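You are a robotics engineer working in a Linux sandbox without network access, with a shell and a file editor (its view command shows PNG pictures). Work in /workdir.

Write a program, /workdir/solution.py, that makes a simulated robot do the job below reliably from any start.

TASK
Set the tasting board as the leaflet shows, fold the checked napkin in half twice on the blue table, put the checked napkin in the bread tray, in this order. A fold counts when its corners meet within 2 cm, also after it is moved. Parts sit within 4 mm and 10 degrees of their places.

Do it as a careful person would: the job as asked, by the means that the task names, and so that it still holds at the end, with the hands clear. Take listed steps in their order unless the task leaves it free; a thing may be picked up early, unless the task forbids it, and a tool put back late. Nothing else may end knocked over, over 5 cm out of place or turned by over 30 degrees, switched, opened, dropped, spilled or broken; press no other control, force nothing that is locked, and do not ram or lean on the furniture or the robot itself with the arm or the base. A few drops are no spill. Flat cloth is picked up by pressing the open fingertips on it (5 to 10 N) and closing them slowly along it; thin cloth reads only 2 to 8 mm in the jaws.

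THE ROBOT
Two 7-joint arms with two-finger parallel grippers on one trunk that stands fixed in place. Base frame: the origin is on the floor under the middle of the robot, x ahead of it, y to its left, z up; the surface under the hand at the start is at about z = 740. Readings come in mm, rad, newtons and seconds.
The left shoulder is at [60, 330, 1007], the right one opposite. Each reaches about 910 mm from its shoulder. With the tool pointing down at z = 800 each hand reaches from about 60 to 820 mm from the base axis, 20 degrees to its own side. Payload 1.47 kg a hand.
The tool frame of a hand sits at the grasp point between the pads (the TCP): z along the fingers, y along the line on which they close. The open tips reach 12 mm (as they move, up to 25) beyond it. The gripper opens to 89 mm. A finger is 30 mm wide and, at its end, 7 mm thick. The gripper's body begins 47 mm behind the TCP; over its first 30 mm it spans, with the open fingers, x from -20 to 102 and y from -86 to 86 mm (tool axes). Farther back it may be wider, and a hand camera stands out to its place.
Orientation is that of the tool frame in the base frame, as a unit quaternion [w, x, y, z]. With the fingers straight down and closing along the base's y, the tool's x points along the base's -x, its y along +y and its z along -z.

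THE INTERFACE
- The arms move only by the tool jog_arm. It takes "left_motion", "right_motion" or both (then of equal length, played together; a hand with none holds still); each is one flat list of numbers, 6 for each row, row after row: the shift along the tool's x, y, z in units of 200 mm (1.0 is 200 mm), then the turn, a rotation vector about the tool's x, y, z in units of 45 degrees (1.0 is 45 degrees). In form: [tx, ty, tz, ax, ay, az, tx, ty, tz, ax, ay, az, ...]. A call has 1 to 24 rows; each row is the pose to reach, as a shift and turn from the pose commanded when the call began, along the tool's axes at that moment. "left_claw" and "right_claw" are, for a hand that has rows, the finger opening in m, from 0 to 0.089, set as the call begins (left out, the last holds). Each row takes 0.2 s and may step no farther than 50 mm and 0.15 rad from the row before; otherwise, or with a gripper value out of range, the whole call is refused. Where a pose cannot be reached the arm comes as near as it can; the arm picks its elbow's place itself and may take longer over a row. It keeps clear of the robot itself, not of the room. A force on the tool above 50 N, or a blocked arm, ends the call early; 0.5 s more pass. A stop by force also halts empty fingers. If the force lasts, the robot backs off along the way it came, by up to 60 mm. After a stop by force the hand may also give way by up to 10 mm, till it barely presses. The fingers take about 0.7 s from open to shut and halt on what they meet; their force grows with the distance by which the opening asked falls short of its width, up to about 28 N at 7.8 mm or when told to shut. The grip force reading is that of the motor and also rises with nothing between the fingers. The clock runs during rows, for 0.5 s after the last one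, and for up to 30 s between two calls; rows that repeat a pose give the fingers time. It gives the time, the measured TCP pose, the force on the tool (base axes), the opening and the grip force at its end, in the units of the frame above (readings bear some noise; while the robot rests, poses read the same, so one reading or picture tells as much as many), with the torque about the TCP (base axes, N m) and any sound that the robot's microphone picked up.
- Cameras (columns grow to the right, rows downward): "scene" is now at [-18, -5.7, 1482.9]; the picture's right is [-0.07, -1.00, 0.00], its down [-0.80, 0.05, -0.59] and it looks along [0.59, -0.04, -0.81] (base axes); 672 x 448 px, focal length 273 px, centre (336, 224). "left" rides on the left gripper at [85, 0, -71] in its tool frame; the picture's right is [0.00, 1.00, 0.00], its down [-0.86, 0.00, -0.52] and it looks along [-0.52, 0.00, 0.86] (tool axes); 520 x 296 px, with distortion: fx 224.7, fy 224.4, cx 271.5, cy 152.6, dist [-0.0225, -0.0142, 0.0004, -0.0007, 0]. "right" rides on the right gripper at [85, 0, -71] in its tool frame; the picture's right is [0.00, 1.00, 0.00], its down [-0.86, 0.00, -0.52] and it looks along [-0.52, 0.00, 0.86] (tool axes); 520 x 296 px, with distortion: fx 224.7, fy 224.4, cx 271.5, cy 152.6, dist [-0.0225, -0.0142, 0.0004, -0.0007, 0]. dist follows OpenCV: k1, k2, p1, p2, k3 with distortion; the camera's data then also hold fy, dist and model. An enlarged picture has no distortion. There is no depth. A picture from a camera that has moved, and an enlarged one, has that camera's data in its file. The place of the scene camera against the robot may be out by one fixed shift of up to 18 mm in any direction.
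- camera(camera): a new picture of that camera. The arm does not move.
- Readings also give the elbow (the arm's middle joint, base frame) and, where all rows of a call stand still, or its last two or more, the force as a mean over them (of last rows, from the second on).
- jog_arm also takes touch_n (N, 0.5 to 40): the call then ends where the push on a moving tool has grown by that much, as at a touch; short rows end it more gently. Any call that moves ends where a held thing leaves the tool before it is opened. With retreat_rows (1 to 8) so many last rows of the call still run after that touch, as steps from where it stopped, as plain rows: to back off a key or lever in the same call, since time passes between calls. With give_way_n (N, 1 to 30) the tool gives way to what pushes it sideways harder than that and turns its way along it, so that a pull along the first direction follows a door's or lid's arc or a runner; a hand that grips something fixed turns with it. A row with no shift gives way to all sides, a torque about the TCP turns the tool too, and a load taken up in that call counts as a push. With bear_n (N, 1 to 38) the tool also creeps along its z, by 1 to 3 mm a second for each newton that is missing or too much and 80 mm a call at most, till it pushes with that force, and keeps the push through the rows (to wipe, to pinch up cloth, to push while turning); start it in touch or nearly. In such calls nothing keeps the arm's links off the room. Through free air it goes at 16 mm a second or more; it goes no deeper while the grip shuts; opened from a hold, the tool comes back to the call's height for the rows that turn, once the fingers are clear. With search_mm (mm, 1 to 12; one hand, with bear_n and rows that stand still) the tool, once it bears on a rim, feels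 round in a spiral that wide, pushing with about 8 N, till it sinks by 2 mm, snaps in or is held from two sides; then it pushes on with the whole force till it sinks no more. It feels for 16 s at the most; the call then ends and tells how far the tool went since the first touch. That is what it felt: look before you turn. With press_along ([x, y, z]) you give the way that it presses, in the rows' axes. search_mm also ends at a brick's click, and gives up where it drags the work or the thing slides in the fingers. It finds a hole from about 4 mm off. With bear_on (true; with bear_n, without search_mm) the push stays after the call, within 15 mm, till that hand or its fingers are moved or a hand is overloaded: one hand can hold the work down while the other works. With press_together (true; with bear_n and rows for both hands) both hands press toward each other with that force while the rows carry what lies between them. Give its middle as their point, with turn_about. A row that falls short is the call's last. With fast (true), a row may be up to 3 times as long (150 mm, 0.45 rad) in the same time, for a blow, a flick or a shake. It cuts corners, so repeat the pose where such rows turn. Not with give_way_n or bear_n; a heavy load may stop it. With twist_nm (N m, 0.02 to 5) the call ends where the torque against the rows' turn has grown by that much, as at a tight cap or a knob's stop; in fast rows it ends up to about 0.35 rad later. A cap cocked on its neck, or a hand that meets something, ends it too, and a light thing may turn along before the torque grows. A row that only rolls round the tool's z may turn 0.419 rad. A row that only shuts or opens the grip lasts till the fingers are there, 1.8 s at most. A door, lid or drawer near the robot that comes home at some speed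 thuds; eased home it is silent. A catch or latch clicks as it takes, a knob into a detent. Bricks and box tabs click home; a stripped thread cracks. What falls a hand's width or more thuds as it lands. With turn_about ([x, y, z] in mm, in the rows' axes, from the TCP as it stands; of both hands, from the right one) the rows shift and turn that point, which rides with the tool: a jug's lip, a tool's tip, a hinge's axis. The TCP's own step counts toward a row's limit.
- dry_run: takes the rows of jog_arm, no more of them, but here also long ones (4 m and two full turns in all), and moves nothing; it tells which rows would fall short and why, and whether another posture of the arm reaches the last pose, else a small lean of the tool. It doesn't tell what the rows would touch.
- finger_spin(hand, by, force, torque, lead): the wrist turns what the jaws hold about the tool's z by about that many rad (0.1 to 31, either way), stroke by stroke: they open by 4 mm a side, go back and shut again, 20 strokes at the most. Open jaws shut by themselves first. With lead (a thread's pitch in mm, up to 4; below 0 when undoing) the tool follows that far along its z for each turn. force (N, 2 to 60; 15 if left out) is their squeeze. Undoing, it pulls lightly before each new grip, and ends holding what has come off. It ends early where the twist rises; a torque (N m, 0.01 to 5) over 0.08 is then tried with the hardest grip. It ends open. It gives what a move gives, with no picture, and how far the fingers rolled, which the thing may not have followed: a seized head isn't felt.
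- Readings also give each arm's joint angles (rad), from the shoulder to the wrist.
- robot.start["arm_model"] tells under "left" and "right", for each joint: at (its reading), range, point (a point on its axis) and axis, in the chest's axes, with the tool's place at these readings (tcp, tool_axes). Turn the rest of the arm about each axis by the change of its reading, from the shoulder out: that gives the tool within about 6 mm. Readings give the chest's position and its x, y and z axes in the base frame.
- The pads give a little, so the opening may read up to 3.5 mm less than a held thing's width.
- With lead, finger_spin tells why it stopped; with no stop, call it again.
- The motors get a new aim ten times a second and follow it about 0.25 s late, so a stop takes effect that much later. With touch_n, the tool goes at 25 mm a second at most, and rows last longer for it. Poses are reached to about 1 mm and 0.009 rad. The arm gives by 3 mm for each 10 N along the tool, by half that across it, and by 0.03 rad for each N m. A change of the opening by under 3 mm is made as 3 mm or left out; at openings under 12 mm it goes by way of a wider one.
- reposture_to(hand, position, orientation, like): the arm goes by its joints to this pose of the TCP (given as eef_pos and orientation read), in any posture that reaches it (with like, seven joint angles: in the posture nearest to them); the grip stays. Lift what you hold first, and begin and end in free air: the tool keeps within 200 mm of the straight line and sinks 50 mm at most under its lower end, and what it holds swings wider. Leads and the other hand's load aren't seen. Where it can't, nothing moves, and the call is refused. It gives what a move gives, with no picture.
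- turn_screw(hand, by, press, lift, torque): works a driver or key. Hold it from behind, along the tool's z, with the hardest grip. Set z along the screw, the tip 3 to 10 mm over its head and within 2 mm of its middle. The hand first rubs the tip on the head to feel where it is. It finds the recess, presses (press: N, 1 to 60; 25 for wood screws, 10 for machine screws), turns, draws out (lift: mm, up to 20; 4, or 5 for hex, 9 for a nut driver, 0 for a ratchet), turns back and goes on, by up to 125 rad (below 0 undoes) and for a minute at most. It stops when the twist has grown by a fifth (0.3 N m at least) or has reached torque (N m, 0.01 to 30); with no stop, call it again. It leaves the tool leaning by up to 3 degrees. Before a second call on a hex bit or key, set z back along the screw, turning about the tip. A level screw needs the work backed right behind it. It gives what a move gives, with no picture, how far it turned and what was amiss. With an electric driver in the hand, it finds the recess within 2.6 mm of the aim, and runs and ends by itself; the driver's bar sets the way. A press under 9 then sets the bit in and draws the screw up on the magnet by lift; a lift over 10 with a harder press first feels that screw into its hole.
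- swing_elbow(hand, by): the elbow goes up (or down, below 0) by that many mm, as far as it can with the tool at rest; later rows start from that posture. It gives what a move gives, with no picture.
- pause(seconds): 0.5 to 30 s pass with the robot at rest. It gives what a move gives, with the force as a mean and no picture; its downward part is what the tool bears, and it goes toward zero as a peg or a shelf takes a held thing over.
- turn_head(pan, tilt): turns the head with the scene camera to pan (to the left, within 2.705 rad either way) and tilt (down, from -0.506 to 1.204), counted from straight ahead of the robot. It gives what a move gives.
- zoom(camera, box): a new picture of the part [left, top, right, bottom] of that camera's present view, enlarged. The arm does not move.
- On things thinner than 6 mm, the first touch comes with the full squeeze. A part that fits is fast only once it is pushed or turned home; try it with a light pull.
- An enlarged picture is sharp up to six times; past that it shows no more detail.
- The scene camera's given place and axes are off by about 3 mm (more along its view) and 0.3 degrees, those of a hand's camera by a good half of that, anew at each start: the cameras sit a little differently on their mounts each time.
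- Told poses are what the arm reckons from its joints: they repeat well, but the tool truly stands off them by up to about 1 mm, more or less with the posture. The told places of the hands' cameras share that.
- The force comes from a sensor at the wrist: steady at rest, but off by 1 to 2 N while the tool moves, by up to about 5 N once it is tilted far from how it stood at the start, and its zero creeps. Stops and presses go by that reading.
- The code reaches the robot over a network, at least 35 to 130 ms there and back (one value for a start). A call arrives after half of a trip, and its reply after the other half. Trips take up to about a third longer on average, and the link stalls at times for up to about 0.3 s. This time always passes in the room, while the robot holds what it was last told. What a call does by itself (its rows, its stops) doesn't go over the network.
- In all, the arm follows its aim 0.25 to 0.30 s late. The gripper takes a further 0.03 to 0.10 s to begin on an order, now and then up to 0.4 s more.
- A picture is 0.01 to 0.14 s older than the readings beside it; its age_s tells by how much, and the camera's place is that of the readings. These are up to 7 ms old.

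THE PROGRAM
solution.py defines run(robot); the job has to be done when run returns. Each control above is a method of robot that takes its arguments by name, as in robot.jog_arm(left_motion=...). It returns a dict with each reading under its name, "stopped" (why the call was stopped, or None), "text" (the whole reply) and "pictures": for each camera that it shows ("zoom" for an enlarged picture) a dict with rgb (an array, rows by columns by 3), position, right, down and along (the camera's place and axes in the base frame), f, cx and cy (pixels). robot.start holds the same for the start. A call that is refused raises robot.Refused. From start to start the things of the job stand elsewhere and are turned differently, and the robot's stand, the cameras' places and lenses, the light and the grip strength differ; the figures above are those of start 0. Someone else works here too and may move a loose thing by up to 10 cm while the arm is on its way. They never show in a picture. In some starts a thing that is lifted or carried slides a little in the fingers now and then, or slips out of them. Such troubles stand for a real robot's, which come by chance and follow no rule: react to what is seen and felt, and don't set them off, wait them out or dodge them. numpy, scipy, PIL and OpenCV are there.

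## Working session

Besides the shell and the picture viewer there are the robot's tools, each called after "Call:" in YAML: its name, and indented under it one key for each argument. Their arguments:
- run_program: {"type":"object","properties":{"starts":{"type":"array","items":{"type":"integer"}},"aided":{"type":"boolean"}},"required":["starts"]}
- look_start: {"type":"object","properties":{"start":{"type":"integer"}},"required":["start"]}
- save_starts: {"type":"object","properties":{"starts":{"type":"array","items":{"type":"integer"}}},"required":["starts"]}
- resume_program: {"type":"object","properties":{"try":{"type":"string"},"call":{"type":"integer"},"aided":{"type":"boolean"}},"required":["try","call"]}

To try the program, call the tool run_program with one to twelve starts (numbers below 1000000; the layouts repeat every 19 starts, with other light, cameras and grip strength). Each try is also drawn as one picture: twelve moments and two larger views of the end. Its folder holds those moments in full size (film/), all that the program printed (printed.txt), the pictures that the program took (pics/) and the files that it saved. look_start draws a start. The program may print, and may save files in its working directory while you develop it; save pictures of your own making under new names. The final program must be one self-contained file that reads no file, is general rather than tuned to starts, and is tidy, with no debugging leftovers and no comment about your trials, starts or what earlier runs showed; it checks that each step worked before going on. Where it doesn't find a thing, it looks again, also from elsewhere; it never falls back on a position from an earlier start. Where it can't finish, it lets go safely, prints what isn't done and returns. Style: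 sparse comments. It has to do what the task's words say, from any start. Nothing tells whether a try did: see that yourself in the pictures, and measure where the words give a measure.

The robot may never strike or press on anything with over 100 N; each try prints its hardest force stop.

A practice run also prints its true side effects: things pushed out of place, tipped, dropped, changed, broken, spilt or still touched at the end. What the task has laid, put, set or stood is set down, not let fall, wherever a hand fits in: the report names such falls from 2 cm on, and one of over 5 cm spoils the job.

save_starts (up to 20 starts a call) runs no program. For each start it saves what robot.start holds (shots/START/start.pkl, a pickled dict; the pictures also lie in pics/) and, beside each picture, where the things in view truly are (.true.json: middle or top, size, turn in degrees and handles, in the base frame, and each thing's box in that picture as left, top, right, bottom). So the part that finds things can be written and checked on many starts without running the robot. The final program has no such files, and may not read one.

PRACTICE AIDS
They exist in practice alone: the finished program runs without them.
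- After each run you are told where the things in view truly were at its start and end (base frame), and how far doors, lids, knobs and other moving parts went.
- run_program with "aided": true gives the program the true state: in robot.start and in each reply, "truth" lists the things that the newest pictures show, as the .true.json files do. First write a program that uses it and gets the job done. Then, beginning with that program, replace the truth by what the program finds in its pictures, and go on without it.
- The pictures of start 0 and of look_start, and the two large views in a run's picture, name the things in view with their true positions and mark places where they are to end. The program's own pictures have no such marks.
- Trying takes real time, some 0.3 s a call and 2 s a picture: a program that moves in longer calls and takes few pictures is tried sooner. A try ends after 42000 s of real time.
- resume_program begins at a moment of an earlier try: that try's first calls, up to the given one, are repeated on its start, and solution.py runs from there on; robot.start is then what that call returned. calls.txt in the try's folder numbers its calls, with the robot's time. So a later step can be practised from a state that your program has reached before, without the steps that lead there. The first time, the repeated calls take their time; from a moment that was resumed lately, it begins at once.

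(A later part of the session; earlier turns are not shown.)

```bash
cd /workdir && cat src/sight.py
```

```text
# ---------------------------------------------------------------- seeing the board and its parts

BOARD_SIZE, BOARD_TOP, SEAT = (296.0, 108.0), 762.0, 749.0
PLACES = (-108.0, -36.0, 36.0, 108.0)
RIM_RADIUS, RIM_HEIGHT = 24.8, 86.3
CARD_WIDTH, CARD_HEIGHT, RACK_SEAT = 44.0, 50.0, 745.0
CARDS = {"white": (0, 0.3, 0.7), "yellow": (0.3, 1, -0.8), "red": (1, -1, 0), "green": (-0.75, 1, -0.25)}


def is_table(rgb):
    r, g, b = channels(rgb)
    return (b > 1.3 * r) & (b > 1.15 * g)


def is_wood(rgb):
    r, g, b = channels(rgb)
    return (r > 1.3 * b) & (g > 1.08 * b) & (r < 2.2 * g)


def blobs(mask, least):
    labels = ndimage.label(mask)[0]
    return [labels == i for i in 1 + np.flatnonzero(np.bincount(labels.ravel())[1:] > least)]


def hull(mask):
    filled = np.zeros(mask.shape, np.uint8)
    if mask.any():
        cv2.fillConvexPoly(filled, cv2.convexHull(cv2.findNonZero(mask.astype(np.uint8))), 1)
    return filled > 0


def table_top(rgb):
    """The table with all that stands on it, in a picture from above."""
    blue = ndimage.binary_opening(is_table(rgb), iterations=2)
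    return hull(np.any([np.zeros_like(blue)] + blobs(blue, blue.sum() / 20), 0))


def has_colour(rgb, colour):
    r, g, b = channels(rgb)
    if colour == "white":
        return (r < 1.14 * g) & (b > 0.79 * g) & (b < 1.12 * g) & (g > 72)
    if colour == "yellow":
        return (b < 0.47 * g) & (r > g) & (r < 1.42 * g) & (g > 50)
    if colour == "red":
        return (r > 2.15 * g) & (r > 50)
    return (g > 1.1 * r) & (g > 1.2 * b)


def fit_edges(view, centre, angle, marks, reaches, play=0.5):
    """Shifts and turns a model till its marks lie on edges; also counts those that do.

    A mark is a point, its outward normal and the mix of log colours that rises across it.
    """
    points, normals, mixes = (np.array(m, float) for m in zip(*marks))
    for reach in reaches:
        turn = Rotation.from_rotvec(angle * UP)
        p, n, steps = turn.apply(points), turn.apply(normals), span(-reach, reach, 0.2)
        colours = np.log(view.sample(centre + p[:, None] + steps[:, None] * n[:, None]) + 6)
        rise = ndimage.gaussian_filter1d((colours * mixes[:, None]).sum(2), 3, axis=1, order=1)
        clear = (rise.max(1) > 0.015) & view.sees(centre + p, 4)
        if clear.sum() < 12:
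            return centre, angle, 0
        found = np.array([peak(r) for r in rise]) * 0.2 - reach
        change, good = robust_solve(np.c_[n[:, :2], np.cross(p, n)[:, 2]][clear], found[clear], play)
        centre, angle = centre + [*change[:2], 0], angle + change[2]
    return centre, angle, good.sum()


def outline_marks(view, centre, angle, size):
    """Marks on the silhouette of a wooden block that stands on the table, its top's middle at `centre`."""
    marks = []
    for n, t, depth, length in ((X, Y, *size), (-X, Y, *size), (Y, X, *size[::-1]), (-Y, X, *size[::-1])):
        facing = (view.eye - centre) @ heading(angle + bearing(n)) > depth / 2
        edge = n * depth / 2 + facing * (TABLE - centre[2]) * UP
        marks += [(edge + s * t, n, [-0.5, 0, 0.5]) for s in span(24 - length / 2, length / 2 - 24, 6)]
    return marks


def find_block(view, size, top, name, least=0.55):
    """Middle and turn of the wooden block of that size on the blue table."""
    points = grid((top + TABLE) / 2 * UP, X, span(100, 1000, 4), Y, span(-850, 850, 4))
    rgb = view.sample(points)
    wood = (is_wood(rgb) & table_top(rgb)).astype(np.float32)
    table = is_table(rgb).astype(np.float32)
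    offsets = grid(np.zeros(3), X, span(-220, 220, 4), Y, span(-220, 220, 4))
    best = (0.0, None, None)
    for angle in span(0, PI, PI / 45):
        out = np.max([np.abs(offsets @ heading(angle + a)) - s / 2 for a, s in zip((0, PI / 2), size)], 0)
        inside, band = (m.astype(np.float32) / m.sum() for m in (out < 0, (out > 6) & (out < 26)))
        score = cv2.filter2D(wood, -1, inside - band) + 0.3 * cv2.filter2D(table, -1, band)
        if score.max() > best[0]:
            best = (score.max(), at_height(points.reshape(-1, 3)[score.argmax()], top), angle)
    if best[0] < least:
        raise Failed(f"the {name} is not in sight")
    return best[1:]


class Board:
    """The tasting board: `along` runs from the first place to the last, `front` to the slots."""

    def __init__(self, centre, angle):
        self.centre, self.angle = centre, angle
        self.along, self.front = heading(angle), heading(angle - PI / 2)
        self.wells = [centre + u * self.along - 16 * self.front for u in PLACES]
        self.slots = [centre + u * self.along + 40 * self.front for u in PLACES]

    def distance(self, p):
        """How far p is outside the board's outline."""
        return np.max([abs((p - self.centre) @ a) - s / 2 for a, s in zip((self.along, self.front), BOARD_SIZE)], 0)

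    def fitted(self, view, reaches, wells=range(4), slots=range(4), play=0.5):
        """The board set on its outline and on those wells and slots, and how well it fits."""
        dark = [1 / 3] * 3
        marks = outline_marks(view, self.centre, self.angle, BOARD_SIZE)
        for k in wells:
            marks += [([PLACES[k], 16, 0] + 23.5 * heading(a), heading(a), dark) for a in span(0, 6.1, PI / 14)]
        for k, s in itertools.product(slots, (-1, 1)):
            marks += [([PLACES[k] + u, s * 2.25 - 40, 0], s * Y, dark) for u in span(-20, 20, 2.5)]
            marks += [([PLACES[k] + s * 23, v - 40, 0], s * X, dark) for v in span(-1.2, 1.2, 0.3)]
        centre, angle, count = fit_edges(view, self.centre, self.angle, marks, reaches, play)
        return Board(centre, angle), count


def goldness(rgb):
    return np.log((rgb[..., 1] + 6) / (rgb[..., 2] + 6))


def find_rims(view, centre, radius):
    """Clearness and middle of the level gold rims at the height of `centre`, the clearest first."""
    steps = span(-radius - 30, radius + 30)
    points = grid(centre, X, steps, Y, steps)
    gold = cv2.GaussianBlur(goldness(view.sample(points)), (0, 0), 0.6)
    score = np.zeros_like(gold)
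    for a in span(0, 6.2, PI / 20):
        inner, on, outer = (np.roll(gold, -np.round((RIM_RADIUS + d) * heading(a)[:2]).astype(int), (0, 1))
                            for d in (-3.5, 0, 3.5))
        score += np.clip(on - np.maximum(inner, outer), -0.05, 0.1) / 4
    score = cv2.GaussianBlur(score, (0, 0), 0.5)[30:-30, 30:-30]
    points, rims = points[30:-30, 30:-30], []
    while score.max() > 0.25:
        rims.append((score.max(), points.reshape(-1, 3)[score.argmax()]))
        score[np.linalg.norm(points - rims[-1][1], axis=2) < 35] = 0
    return rims


def fit_rim(view, centre, reach, tolerance):
    """The middle of the rim near `centre`, or None. Its size tells if it is at another height."""
    height = centre[2]
    normals = np.array([heading(a) for a in span(0, 6.2, PI / 36)])
    for reach in (reach, 3.0, 2.0):
        steps = span(-reach - 3, reach + 3, 0.2)
        gold = goldness(view.sample(centre + (RIM_RADIUS + steps)[:, None] * normals[:, None]))
        ridge = -ndimage.gaussian_filter1d(gold, 5, axis=1, order=2)[:, 15:-15]
        clear = (ridge.max(1) > 0.001) & view.sees(centre + (RIM_RADIUS + reach) * normals, 4)
        if clear.sum() < 20:
            return None
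        found = np.array([peak(r) for r in ridge]) * 0.2 - reach
        change, good = robust_solve(np.c_[normals[:, :2], np.ones(len(found))][clear], found[clear], 0.5)
        centre = view.eye + (centre + [*change[:2], 0] - view.eye) * RIM_RADIUS / (RIM_RADIUS + change[2])
    if abs(centre[2] - height) < tolerance:
        centre = view.at_height(centre, height)
    return centre if good.sum() >= 24 else None


def standing_card(view, patch):
    """The middle and direction of the top edge of an upright card that covers these points of the table."""
    top = RACK_SEAT + CARD_HEIGHT
    middle = view.at_height(patch.mean(0), top - 17)
    upright = view.at_height(middle + 17 * UP, patch[0, 2]) - view.at_height(middle - 17 * UP, patch[0, 2])
    spread = 12 * np.cov(patch[:, :2].T) - np.outer(upright[:2], upright[:2])
    return at_height(middle, top), bearing(np.linalg.eigh(spread)[1][:, 1])


def fit_card(view, top, angle, colour):
    """The middle and direction of a standing card's top edge, seen edge-on from above; or None."""
    def level(along, across):
        points = grid(top, heading(away), along, heading(away + PI / 2), across)
        return np.log(view.sample(points) + 6) @ CARDS[colour]

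    away, fall = wrap(angle, bearing(top - view.eye), PI), -np.array(CARDS[colour])
    sides = [([u, s * 1.5, 0], s * Y, fall) for s in (-1, 1) for u in span(-16, 14, 2)]
    end = [([CARD_WIDTH / 2, v, 0], X, fall) for v in span(-0.8, 0.8, 0.2)]
    across = ndimage.gaussian_filter1d(level(span(-12, 8), span(-15, 15, 0.5)).mean(0), 2)
    top = top + (peak(across) / 2 - 15) * heading(away + PI / 2)
    top, away, _ = fit_edges(view, top, away, sides, (3,), 1.2)
    along = level(span(0, 45, 0.5), span(-0.5, 0.5, 0.5)).mean(1)
    top = top + (np.argmax(along < np.median(along[:16]) - 0.25) / 2 - CARD_WIDTH / 2) * heading(away)
    top, away, count = fit_edges(view, top, away, sides + end, (2.5, 2), 1.2)
    return (top, wrap(away, angle, PI)) if count >= 24 else None


def card_face(view, near, colour):
    """The points of the table's level at which a picture shows the card's colour."""
    points = grid(at_height(near, TABLE + 3), X, span(-70, 70), Y, span(-70, 70))
    mask = ndimage.binary_opening(has_colour(view.sample(points), colour), iterations=2)
    patches = [points[m] for m in blobs(ndimage.binary_closing(mask, iterations=2), 300) if m.sum() < 4000]
    return min(patches, key=lambda p: apart(p.mean(0), near)) if patches else None


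def fit_flat_card(view, face, colour):
    """The middle of a card that lies flat on the bare table and the way to its top, where the print is; or None."""
    fall = -np.array(CARDS[colour])
    marks = [([s * CARD_HEIGHT / 2, v, 0], s * X, fall) for s in (-1, 1) for v in span(-18, 18, 3)]
    marks += [([u, s * CARD_WIDTH / 2, 0], s * Y, fall) for s in (-1, 1) for u in span(-18, 18, 3)]
    turn = math.radians(cv2.minAreaRect(face[:, :2].astype(np.float32))[2])
    fits = [fit_edges(view, face.mean(0), turn + a, marks, (7, 3, 2)) for a in (0, PI / 2)]
    middle, angle, count = max(fits, key=lambda fit: fit[2])
    up, side = heading(angle), heading(angle + PI / 2)
    around = [grid(middle, a, span(-24, 24, 3), b, [-42, -32, 32, 42]) for a, b in ((up, side), (side, up))]
    if count < 32 or min(is_table(view.sample(points)).mean() for points in around) < 0.8:
        return None
    face = np.log(view.sample(grid(middle, up, span(-21, 21, 0.5), side, span(-18, 18, 0.5))) + 6)
    ink = np.square(face - np.median(face, (0, 1))).sum((1, 2))
    return middle, angle + (PI if ink[:42].sum() > ink[43:].sum() else 0)


def stripe_end(view, p, along, mix, play):
    """The end of a level stripe of card thickness that runs back from near p, within `play` to the side."""
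    across, us, vs = np.cross(UP, along), span(-16, 10, 0.2), span(-play - 2.6, play + 2.6, 0.2)
    level = np.log(view.sample(grid(p, along, us, across, vs)) + 20) @ mix
    rise = ndimage.gaussian_filter1d(level[10:45].mean(0), 2, order=1)
    side = 13 + peak(rise[5:-21] - rise[21:-5])
    fall = -ndimage.gaussian_filter1d(level[:, round(side) - 3:round(side) + 4].mean(1), 2, order=1)
    if fall.max() < 0.02:
        raise Failed("the card is not beside its slot")
    return p + (us[0] + 0.2 * peak(fall)) * along + (vs[0] + 0.2 * side) * across


def card_to_slot(view, foot, outward, board, k):
    """The shift and turn that take a card, which stands on the wood beside its slot, over that slot.

    Both are measured at their ends that face the camera; `outward` points that way along the card.
    """
    past_card = [(foot + d * outward - board.centre) @ board.along for d in span(25, 48, 0.5)]
    front = [([u, -BOARD_SIZE[1] / 2, 0], -Y, [-0.5, 0, 0.5]) for u in past_card if abs(u) < 146]
    board = Board(*fit_edges(view, board.centre, board.angle, front, (6, 2))[:2])
    turn = wrap(board.angle - bearing(outward), 0, PI)
    along = heading(bearing(outward) + turn)
    card = stripe_end(view, foot + CARD_WIDTH / 2 * outward, outward, list(CARDS.values())[k], 3)
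    slot = stripe_end(view, board.slots[k] + 23 * along, along, [-0.5, -0.5, 0], 0)
    return (slot - 23 * along) - (card - CARD_WIDTH / 2 * outward), turn


def find_board(view, before):
    """The board in a picture from afar; once its front is known, by its outline alone, which the parts hide least."""
    centre, angle = find_block(view, BOARD_SIZE, BOARD_TOP, "board", 0.45 if before else 0.55)
    if before:
        guesses = [Board(centre, wrap(angle, before.angle, PI)), before]
        fits = [guess.fitted(view, (12, 5, 3), [], [], 1.5) for guess in guesses]
    else:
        fits = [Board(centre, angle + turn).fitted(view, (12, 5, 2)) for turn in (0, PI)]
    board, count = max(fits, key=lambda fit: fit[1])
    if count < (30 if before else 110):
        raise Failed("the board is not in sight")
    return board


class Survey:
    """The right half of the table: the board, the glasses, the cards and the room between them."""

    def __init__(self, arms, board=None):
        arms.park([R], {R: 1.5 * PI})
        self.middle = middle = np.array([500.0, -360.0, TABLE])
        self.view = view = arms.look("scene", [middle, middle + 100 * UP], 320, tiles=2)
        self.board = arms.find(lambda picture: find_board(picture, board), R, middle[1], view)
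        self.points = grid(middle, X, span(-380, 380, 2), Y, span(-380, 380, 2))
        rgb = view.sample(self.points)
        self.bare = 2 * ndimage.distance_transform_edt(ndimage.binary_closing(is_table(rgb), iterations=2))
        self.table = table_top(rgb)
        napkin = Cloth(view, middle, 380, 2.0)
        self.free = ~(ndimage.binary_dilation(napkin.mask, iterations=4) & (napkin.area > 4000))
        paper = self.find_leaflet(rgb)
        self.leaflet = 2 * ndimage.distance_transform_edt(paper)
        self.free &= ~ndimage.binary_dilation(paper, iterations=3)
        self.rack = self.find_rack(rgb)
        self.glasses, self.cards = [], {}
        self.add(view)

    def through_glasses(self, view):
        sights = [view.at_height(self.points, z) for z in span(SEAT, SEAT + 90, 10)]
        return np.any([apart(points, well) < 31 for points in sights for well in self.board.wells], 0)

    def find_leaflet(self, rgb):
        behind = self.points[..., 0] > self.board.centre[0] - 60
        white = ndimage.binary_opening(has_colour(rgb, "white") & self.table & self.free & behind, iterations=2)
        paper = white & largest(ndimage.binary_closing(white, iterations=5)) & ~self.through_glasses(self.view)
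        return hull(ndimage.binary_opening(paper, iterations=2)) & (paper.sum() > 1000)

    def find_rack(self, rgb):
        """Points along the middle of the cards' rack."""
        points = self.view.at_height(self.points, TABLE + 10)
        wood = is_wood(rgb) & self.table & self.free & (self.board.distance(points) > 20)
        wood = ndimage.binary_opening(wood & ~has_colour(rgb, "yellow"), iterations=2)
        points = points[wood & largest(ndimage.binary_dilation(wood, iterations=15))]
        if len(points) < 200:
            raise Failed("the cards' rack is not in sight")
        middle, along = points.mean(0), heading(bearing(np.linalg.eigh(np.cov(points[:, :2].T))[1][:, 1]))
        return np.array([middle + u * along for u in span(*np.percentile((points - middle) @ along, [2, 98]), 10)])

    def add(self, view):
        """Notes the glasses and cards in a picture that are not known yet."""
        for _, rim in find_rims(view, self.middle + RIM_HEIGHT * UP, 380):
            raised = view.at_height(rim, SEAT + RIM_HEIGHT)
            rim = raised if self.board.distance(raised) < 0 else rim
            if len(self.glasses) < 4 and all(apart(rim, g) > 40 for g in self.glasses):
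                self.glasses.append(rim)
        rgb = view.sample(self.points)
        for colour in CARDS.keys() - self.cards.keys():
            mask = has_colour(rgb, colour) & self.free
            if colour == "white":
                mask &= ~self.through_glasses(view)
            mask = ndimage.binary_opening(ndimage.binary_closing(mask, iterations=2), iterations=2)
            patches = [m for m in blobs(mask, 60) if m.sum() < 900 and self.table[m].all()]
            in_rack = [m for m in patches if apart(self.rack, standing_card(view, self.points[m])[0]).min() < 15]
            if patches:
                patch = max(in_rack or patches, key=lambda m: np.sum(rgb[m].max(1) - 80 * (colour == "white")))
                self.cards[colour] = standing_card(view, self.points[patch])

    def loose_glasses(self, filled):
        return [g for g in self.glasses if all(apart(g, self.board.wells[k]) > 35 for k in filled)]

    def search(self, arms, found):
        """Goes over the table with the hand's camera till `found` holds."""
        for x, y in ((350, -560), (350, -400), (350, -240), (620, -240), (620, -400), (620, -560)):
            if found():
                return
            rise(arms)
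            arms.move({R: within_reach(R, np.array([x, y, 990.0]), 1.5 * PI)}, {R: 89}, rest=2)
            self.add(arms.look(R))
        if not found():
            raise Failed("a glass or card is not in sight")

    def value(self, image, p):
        index = (np.asarray(p) - self.points[0, 0])[..., :2] / 2
        return ndimage.map_coordinates(image, np.moveaxis(np.atleast_2d(index), -1, 0), order=1, mode="nearest")
```

```bash
cd /workdir && cat src/cloth.py src/napkin.py
```

```text
# ---------------------------------------------------------------- seeing the napkin

NAPKIN, CHECK = 360.0, 15.0
CLOTH = TABLE + 1


def largest(mask):
    labels, count = ndimage.label(mask)
    return labels == 1 + np.argmax(np.bincount(labels.ravel())[1:]) if count else mask


class Cloth:
    """The napkin's outline and checks as a picture shows them around a point."""

    def __init__(self, view, near, radius, step=1.0):
        self.view, self.origin, self.radius, self.step = view, np.array(near, float), radius, step
        steps = span(-radius, radius, step)
        points = grid(self.origin, X, steps, Y, steps)
        r, g, b = channels(cv2.GaussianBlur(view.sample(points), (0, 0), 0.8))
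        red = ndimage.binary_opening((r > 2 * g) & (g < 1.4 * b) & (r > 25), np.ones((int(4 / step),) * 2))
        near_red = ndimage.distance_transform_edt(~red) * step < 25 if red.any() else red
        mask = near_red & (r > 0.88 * b) & ((g < 1.33 * b) | (r > 2 * g)) & ((r > 1.3 * g) | (r > 60))
        mask = ndimage.binary_opening(mask & view.sees(points), np.ones((int(3 / step),) * 2))
        self.mask = ndimage.binary_fill_holes(largest(ndimage.binary_closing(mask, np.ones((3, 3)))))
        self.points = points[self.mask]
        self.area = len(self.points) * step ** 2

    def frame(self, turn=0.0):
        """Middle, turn (the one nearest to `turn`) and size of the rectangle round the outline."""
        angle = wrap(math.radians(cv2.minAreaRect(self.points[:, :2].astype(np.float32))[2]), turn, PI / 2)
        ahead, left = heading(angle), heading(angle + PI / 2)
        uv = (self.points - self.origin) @ np.array([ahead, left]).T
        middle = (uv.min(0) + uv.max(0)) / 2
        return self.origin + middle[0] * ahead + middle[1] * left, angle, np.ptp(uv, axis=0)

    def corner(self, outward):
        if not self.area:
            raise Failed("the napkin is not where it was")
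        return self.points[np.argmax(self.points @ outward)] + 0.5 * self.step * unit(outward)

    def covers(self, points):
        index = ((points - self.origin)[..., :2] + self.radius) / self.step
        return ndimage.map_coordinates(self.mask.astype(np.float32), np.moveaxis(index, -1, 0), order=1) > 0.5

    def edge(self, p, outward, reach=25.0):
        """Where the outline crosses the line through p, within `reach` of it."""
        steps = span(-reach, reach, self.step / 2)
        inside = self.covers(p + steps[:, None] * outward)
        if not inside.any() or inside[-1]:
            raise Failed("the napkin's edge is not where it was")
        return p + steps[np.flatnonzero(inside)[-1]] * outward

    def check_line(self, p, along, sign=None):
        """The border between two checks nearest to p, and its sign: +1 where red follows white."""
        steps = span(-2.2 * CHECK, 2.2 * CHECK, 0.5)
        r, g, b = channels(self.view.sample(grid(p, along, steps, np.cross(UP, along), span(-10, 10, 0.5))))
        redness, window = np.log(r / g).mean(1), np.hanning(len(steps))
        wave = np.sum(window * (redness - np.average(redness, weights=window)) * np.exp(-1j * PI * steps / CHECK))
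        rising = -np.angle(wave) * CHECK / PI - CHECK / 2
        offsets = {1: wrap(rising, 0, 2 * CHECK), -1: wrap(rising + CHECK, 0, 2 * CHECK)}
        sign = sign or min(offsets, key=lambda s: abs(offsets[s]))
        return p + offsets[sign] * along, sign


def find_napkin(arms, folds, turn=0.0):
    """The napkin, which has to have the size that so many folds give it."""
    def outline(view):
        napkin = Cloth(view, [520, 100, CLOTH + 4 * folds], 600, 2.0)
        if napkin.area < 8000:
            raise Failed("the napkin is not in sight")
        middle, _, size = napkin.frame()
        radius = np.linalg.norm(size) / 2 + 10
        napkin = Cloth(arms.look(view.camera, middle, radius), middle, radius + 20)
        wanted = NAPKIN / np.array([[1, 1], [1, 2], [2, 2]][folds])
        if np.abs(napkin.frame(turn)[2] - 1.03 * wanted).max() > 25 or napkin.area < 0.8 * wanted.prod():
            raise Failed(f"the napkin does not lie {('open', 'folded once', 'folded twice')[folds]}")
        return napkin

    return arms.find(outline, L, 60)


# ---------------------------------------------------------------- folding the napkin

SHUT = tip_reach(0)
BITE, OFF_MIDDLE = 33.0, 35.0


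class Strip:
    """The once-folded napkin: u counts from its near end, v from its open edge to the crease."""

    def __init__(self, middle, angle=PI / 4):
        self.middle, self.angle = middle, angle
        self.along, self.across = heading(angle), heading(angle - PI / 2)

    def point(self, u, v, z=0.0):
        return self.middle + (u - NAPKIN / 2) * self.along + (v - NAPKIN / 4) * self.across + z * UP

    def hold(self, hand, p, degrees, lean):
        """The pose with the shut fingertips at p, turned by so many degrees against the strip."""
        return within_reach(hand, p, self.angle + math.radians(degrees), SHUT, lean)


def place_for_strip(view):
    """A free stretch of table on which both arms reach the once-folded napkin."""
    points = grid(CLOTH * UP, X, span(100, 1000, 4), Y, span(-600, 600, 4))
    rgb = view.sample(points)
    table = table_top(rgb)
    napkin = ndimage.binary_dilation(Cloth(view, [520, 0, CLOTH], 600, 2.0).covers(points), iterations=2)
    free = ndimage.binary_closing(is_table(rgb) | napkin, iterations=2) | ~ndimage.binary_erosion(table, iterations=6)
    strips = Strip(grid(CLOTH * UP, X, span(440, 620, 5), Y, span(-160, 160, 5)).reshape(-1, 3))

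    def room(mask, vs):
        inside = 4 * (ndimage.distance_transform_edt(mask) - ndimage.distance_transform_edt(~mask))
        covered = np.array([strips.point(u, v) for u in span(0, 375, 15) for v in vs])
        index = np.moveaxis((covered - points[0, 0])[..., :2] / 4, -1, 0)
        return ndimage.map_coordinates(inside, index, order=1, mode="nearest").min(0)

    cramped = np.maximum(25 - room(table, [-5, 185]), 0) + np.maximum(25 - room(free, span(-45, 195, 15)), 0)
    stretch = sum(np.maximum(apart(strips.point(u, 150), SHOULDERS[h]) - reach, 0)
                  for h, u, reach in ((R, 352, 760), (L, 210, 645), (L, 210, 660)))
    return Strip(strips.middle[np.argmin(3 * cramped + stretch + apart(strips.middle, [520, -20]) / 5)])


def pinch(arms, goals, gaps, drift=np.zeros(3)):
    """Presses the open fingertips on the cloth and closes them along it, gap by gap. Returns the poses at the pinch.

    With `drift` the hand moves along, a step ahead of the jaws, so that the finger on that side stays put.
    """
    def pressing(way):
        now = {}
        for h, P in goals.items():
            down = axes(P)[:, 2]
            now[h] = shifted(P, drift * way + down * (arms.tcp(h)[2] - P[2]) / down[2])
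        return now

    arms.touch_down(goals)
    arms.move(pressing(0), rest=3, bear_n=7)
    for gap in gaps:
        way = (gaps[0] - max(gap - 4, 3)) / 2
        arms.play({h: [P] for h, P in pressing(way).items()}, {h: gap for h in goals}, bear_n=7)
    arms.grip({h: 0 for h in goals}, rest=0)
    base = pressing(way)
    arms.move({h: shifted(P, 12 * UP) for h, P in base.items()})
    check_hold(arms, goals)
    return base


def check_hold(arms, hands):
    if not all(arms.holds(h) for h in hands):
        raise Failed("the napkin is not in the fingers")


def let_go(arms, hands):
    arms.grip({h: 24 for h in hands}, rest=2)
    arms.shift_by(hands, 100 * UP)


def pinch_fold(arms, hand, spot, inward, yaw):
    """Pinches a folded edge, shallowly so that the layers keep their places. Returns the pose and the way inward."""
    def over(p, turn=0.0):
        return fingertips_at(p, min(yaw + turn, 2 * PI + bearing(p - SHOULDERS[hand])), opening)

    spot, toward_camera, opening = at_height(spot, CLOTH + 6), -heading(yaw), BITE + 9
    arms.follow({hand: [over(spot + 120 * UP), over(spot + 60 * UP)]}, {hand: opening}, rest=2)
    close = Cloth(arms.look(hand), spot, 110, 0.5)
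    ends = [close.edge(spot + s * toward_camera, -inward, 30) for s in (-5, 55)]
    turn = wrap(bearing(ends[1] - ends[0]) - bearing(toward_camera))
    inward = heading(bearing(inward) + turn)
    goal = over(at_height(ends[0] + 5 * toward_camera + (BITE - opening / 2) * inward, CLOTH + 1), turn)
    return pinch(arms, {hand: goal}, [*np.arange(opening, 5, -4), 0], inward)[hand], inward


def middle_line(arms, napkin):
    """Poses for pinching the open napkin at both ends of its middle line, measured by the hands' cameras."""
    middle, angle, size = napkin.frame()
    ahead, left = heading(angle), heading(angle + PI / 2)
    outward, inward_yaw = {L: left, R: -left}, {L: PI / 2, R: 1.5 * PI}
    arms.move({h: pose(at_height(middle + o * (size[1] / 2 - 10), 890), inward_yaw[h] + angle)
               for h, o in outward.items()}, {L: 89, R: 89}, rest=2)
    seen, corners, spots, sign = [], [], {}, None
    for h, o in outward.items():
        arms.calibrate_hand(h)
        side = Cloth(arms.look(h), middle + o * size[1] / 2, 250)
        seen += [napkin.corner(o + ahead), napkin.corner(o - ahead)]
        corners += [side.corner(o + ahead), side.corner(o - ahead)]
        spots[h], sign = side.check_line(side.edge(np.mean(corners[-2:], 0), o) - 20.5 * o, ahead, sign)
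    if apart(seen, corners).max() > 22:
        raise Failed("the napkin is not where it was")
    turn = bearing(spots[L] - spots[R]) - PI / 2
    goals = {h: fingertips_at(p, inward_yaw[h] + turn, 40) for h, p in spots.items()}
    arms.move({h: shifted(P, 45 * UP) for h, P in goals.items()}, {L: 40, R: 40}, rest=1)
    for h, o in outward.items():
        close, edge = Cloth(arms.look(h), spots[h], 70, 0.5), spots[h] + 20.5 * o
        if apart([close.edge(edge, o, 10), close.check_line(spots[h], ahead, sign)[0]], [edge, spots[h]]).max() > 4:
            raise Failed("the napkin is not where it was")
    arms.calibrate_scene(napkin.view, seen, corners)
    return goals


def first_fold(arms):
    """Lifts the napkin by its middle line, turns it and lays it down doubled; the right hand keeps hold."""
    arms.park(yaws={L: PI / 2, R: 1.5 * PI})
    napkin = find_napkin(arms, folds=0)
    strip = place_for_strip(arms.look("scene"))
    base = pinch(arms, middle_line(arms, napkin), [40, 14, 0])
    centre, turn = (base[L][:3] + base[R][:3]) / 2, strip.angle - base[L][3]
    way = [(centre + t * (strip.point(180, -67) - centre), t, 197) for t in np.linspace(0, 1, 6)]
    way += [(strip.point(180, v), 1, z) for v, z in ((-42, 168), (9, 122), (60, 71), (103, 34), (137, 14), (158, 10))]
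    routes = {h: [] for h in HANDS}
    for (p, share, z), (h, P) in itertools.product(way, base.items()):
        tips = p + Rotation.from_rotvec(share * turn * UP).apply(P[:3] - centre)
        routes[h].append(within_reach(h, at_height(tips, P[2] - SHUT + z), P[3] + share * turn, SHUT))
    arms.follow(routes, step=20)
    let_go(arms, [L])
    return strip


def take_open_corner(arms, strip):
    """Stands the strip's near end on edge with the right hand, so that the left can grip both layers by their faces."""
    def raised(u, v, share):
        return foot + Rotation.from_rotvec(-share * PI / 2 * hinge).apply(strip.point(u, v) - foot)

    foot, hinge, left = strip.point(10, 0), heading(strip.angle - PI / 4), heading(strip.angle + PI / 4)
    raising = [strip.hold(R, raised(20, 158, t) + 10 * (1 - t) * UP, 180 - 45 * t, -0.6 * t * hinge)
               for t in span(0, 1, 0.25)]
    arms.follow({R: raising[1:]}, step=15, rest=2)
    goal = strip.hold(L, raised(31, 52, 1) - 4 * left, 135, hinge)
    before = shifted(goal, -55 * axes(goal)[:, 2])
    approach = [pose(at_height(before[:3] + 40 * hinge + 190 * left, 900), goal[3]),
                shifted(before, 40 * left + 50 * UP), before]
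    arms.follow({L: approach[:2]}, {L: 85})
    arms.last = arms.robot.swing_elbow(hand=L, by=300)
    arms.move({L: before})
    arms.move({L: goal}, step=15, rest=1)
    for opening in (60, 40, 20, 0, 0):
        arms.grip({L: opening}, rest=0)
    try:
        check_hold(arms, HANDS)
    except Failed:
        arms.grip({L: 60})
        arms.follow({L: approach[::-1]})
        arms.follow({R: raising[::-1]}, step=15)
        raise


def flip(arms, strip):
    """Carries the strip's near end over onto its far end, by the crease and by the open corner."""
    crease = [(130, 146, 120, 90, 0.55), (200, 151, 125, 65, 0.45), (280, 150, 95, 40, 0.25),
              (339, 149, 45, 28, 0.05), (354, 149, 14, 25, 0)]
    corner = [(110, 49, 100, 0.3, 0), (200, 49, 125, 0.33, 0), (280, 48, 95, 0.4, 0.15),
              (335, 47, 45, 0.45, 0.25), (351, 47, 18, 0.45, 0.25)]
    along, across = strip.along, strip.across
    arms.follow({R: [strip.hold(R, strip.point(*p), turn, -lean * across) for *p, turn, lean in crease],
                 L: [strip.hold(L, strip.point(*p), 90, lean * across - back * along) for *p, lean, back in corner]},
                step=20)
    arms.grip({L: 16, R: 24}, rest=1)
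    out = -arms.tool(L)[:, 2]
    away = {R: (25 * UP, 70 * UP - 20 * along, 130 * UP - 120 * along),
            L: (25 * out + 10 * along, 70 * out + 20 * along, 150 * out - 40 * across)}
    arms.follow({h: [shifted(arms.pose(h), step) for step in away[h]] for h in HANDS}, step=15)


def second_fold(arms, strip):
    """Folds the strip in half, taking hold of its crease again if it has slipped. Returns how it is turned."""
    arms.park([L] if arms.holds(R) else HANDS)
    seen = Strip(*find_napkin(arms, 1, strip.angle).frame(strip.angle)[:2])
    if not arms.holds(R) or apart(seen.middle, strip.middle) > 20:
        strip = Strip(seen.point(175, 92), seen.angle)
        let_go(arms, [R])
        pinch_fold(arms, R, strip.point(20, 176), -strip.across, strip.angle + PI)
    take_open_corner(arms, strip)
    flip(arms, strip)
    arms.park()
    return find_napkin(arms, 2, strip.angle).frame(strip.angle)[1]


def fold_napkin(arms):
    """Folds the napkin twice. Returns the bearing from its second fold to its loose ends."""
    strip = attempt(arms, lambda _: first_fold(arms))
    return attempt(arms, lambda _: second_fold(arms, strip), 3)


# ---------------------------------------------------------------- putting the napkin in the tray

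TRAY_SIZE, TRAY_RIM = (255.0, 255.0), 770.0


class Tray:
    """The bread tray; `way` is the direction across it that points most to the left."""

    def __init__(self, view):
        centre, angle = find_block(view, TRAY_SIZE, TRAY_RIM, "tray")
        marks = outline_marks(view, centre, angle, TRAY_SIZE)
        self.centre, angle, _ = fit_edges(view, centre, angle, marks, (14, 6, 4), 2.0)
        self.way = heading(wrap(angle, PI / 2, PI / 2))
        self.side = np.cross(UP, self.way)

    def distance(self, p):
        """How far p is outside the tray's outline."""
        return np.abs((p - self.centre) @ np.c_[self.way, self.side]).max(-1) - TRAY_SIZE[0] / 2

    def has_moved(self, view):
        ground = grid(at_height(self.centre, TABLE), self.way, span(-110, 110, 5), self.side, span(-110, 110, 5))
        return is_table(view.sample(ground)).mean() > 0.06


def tow(start, outward, tray):
    """Poses that draw the napkin behind the hand, round in a curve and over the rim, and square it in the tray.

    `outward` is the bearing that its held edge faces; held off the middle, it trails at a slant.
    """
    trail, slant = math.hypot(73, OFF_MIDDLE), math.atan2(OFF_MIDDLE, 73)
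    turn, way = outward + 0.8 * slant, heading(bearing(tray.way) + 0.4 * slant)
    middle, yaw, route = start[:3] - trail * heading(turn), start[3] - turn, []
    for _ in range(300):
        rest = tray.centre - 10 * way - middle
        ahead, aside = rest @ way, rest @ np.cross(UP, way)
        if ahead < 2:
            break
        steer = math.atan2(aside, max(35, 0.35 * ahead)) if ahead > 35 else 0.65 * slant
        turn += np.clip(bearing(way) + steer - turn, -0.078, 0.078)
        middle = middle + 5 * heading(turn)
        hand = middle + trail * heading(turn)
        lift = min(np.interp(ahead, [5, 50], [15, 50]), np.interp(tray.distance(hand), [45, 90], [50, 20]))
        route.append(pose(at_height(hand, start[2] + lift), yaw + turn))
    return route[::-4][::-1]


def put_in_tray(arms, angle):
    """Takes the folded napkin by its second fold and draws it, low, into the tray."""
    def look():
        arms.park(yaws={L: 1.5 * PI})
        tray, napkin = arms.find(Tray, L, 430), find_napkin(arms, 2, angle)
        return tray, napkin, np.mean(tray.distance(napkin.points) < 0) > 0.95

    def carry(_):
        nonlocal angle
        tray, napkin, done = look()
        if done:
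            return
        middle, angle, size = napkin.frame(angle)
        spot = middle - heading(angle) * size[0] / 2 + heading(angle - PI / 2) * OFF_MIDDLE
        base, inward = pinch_fold(arms, L, spot, heading(angle), angle + 1.5 * PI)
        route = tow(base, bearing(inward) + PI, tray)
        rim = max(1, int(np.argmax([tray.distance(P[:3]) < 75 for P in route])))
        try:
            arms.follow({L: route[:rim]}, step=20)
            check_hold(arms, [L])
            if tray.has_moved(arms.look("scene")):
                raise Failed("the tray is not where it was")
            arms.follow({L: route[rim - 1:]}, step=8)
        finally:
            angle += arms.pose(L)[3] - base[3]
        let_go(arms, [L])
        if not look()[2]:
            raise Failed("the napkin does not lie in the tray")

    attempt(arms, carry)
```

```bash
cd /workdir && ls runs | tail -10; cat runs/114_start123/printed.txt; wc -l runs/114_start123/log.txt; cat dev/logged.py dev/m_log.py; cat dev/mont.py
```

```text
112_start119
113_start119
114_start112
114_start114
114_start119
114_start120
114_start121
114_start122
114_start123
114_start124
an arm was stopped: stopped in row 1 (right hand): the held thing left the tool; the commanded pose is now the measured one; trying again
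an arm was stopped: stopped in row 11 (right hand): the held thing left the tool; the commanded pose is now the measured one; trying again
the green card is not where it was; trying again
the green card is not where it was; trying again
the green card is not where it was; trying again
Stopped: the green card is not where it was. Not done: set the tasting board, fold the napkin, put the napkin in the tray.
441 runs/114_start123/log.txt


class Logged:
    def __init__(s, robot):
        s.r = robot; s.f = open('log.txt', 'w'); s.n = 0; s.start = robot.start; s.Refused = robot.Refused
    def __getattr__(s, k):
        fn = getattr(s.r, k)
        def call(**a):
            import sys
            fr = sys._getframe(1); names = []
            while fr and len(names) < 4 and fr.f_code.co_name != 'run':
                if fr.f_code.co_name not in ('play', 'follow', 'move', 'shift_by', '<lambda>', 'attempt', '<listcomp>', '<dictcomp>'): names.append(fr.f_code.co_name)
                fr = fr.f_back
            r = fn(**a); s.n += 1
            t = f"{s.n} {k[:6]} {'<'.join(names)}"
            for h in ('left', 'right'):
                if h + '_motion' in a and h + '_eef_pos' in r:
                    t += f" | {h[0]} {np.round(r[h+'_eef_pos'],1).tolist()} F{np.round(r[h+'_wrist_force'],1).tolist()} w{r[h+'_width']}"
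            if r.get('stopped'): t += ' STOP ' + r['stopped'][:70]
            s.f.write(t + '\n'); s.f.flush()
            return r
        return call


_run=run
def run(robot): _run(Logged(robot))
import sys, glob
from PIL import Image, ImageDraw
out=sys.argv[1]; cols=int(sys.argv[2]); sc=float(sys.argv[3]); fs=sys.argv[4:]
ims=[Image.open(f).convert('RGB') for f in fs]
ims=[i.resize((int(i.width*sc),int(i.height*sc)),Image.LANCZOS) for i in ims]
w=max(i.width for i in ims);h=max(i.height for i in ims)
rows=(len(ims)+cols-1)//cols
M=Image.new('RGB',(w*cols,h*rows))
for k,i in enumerate(ims):
    ImageDraw.Draw(i).text((3,3),fs[k].split('/')[-1][:-4],fill=(255,255,0))
    M.paste(i,(w*(k%cols),h*(k//cols)))
M.save(out)
```

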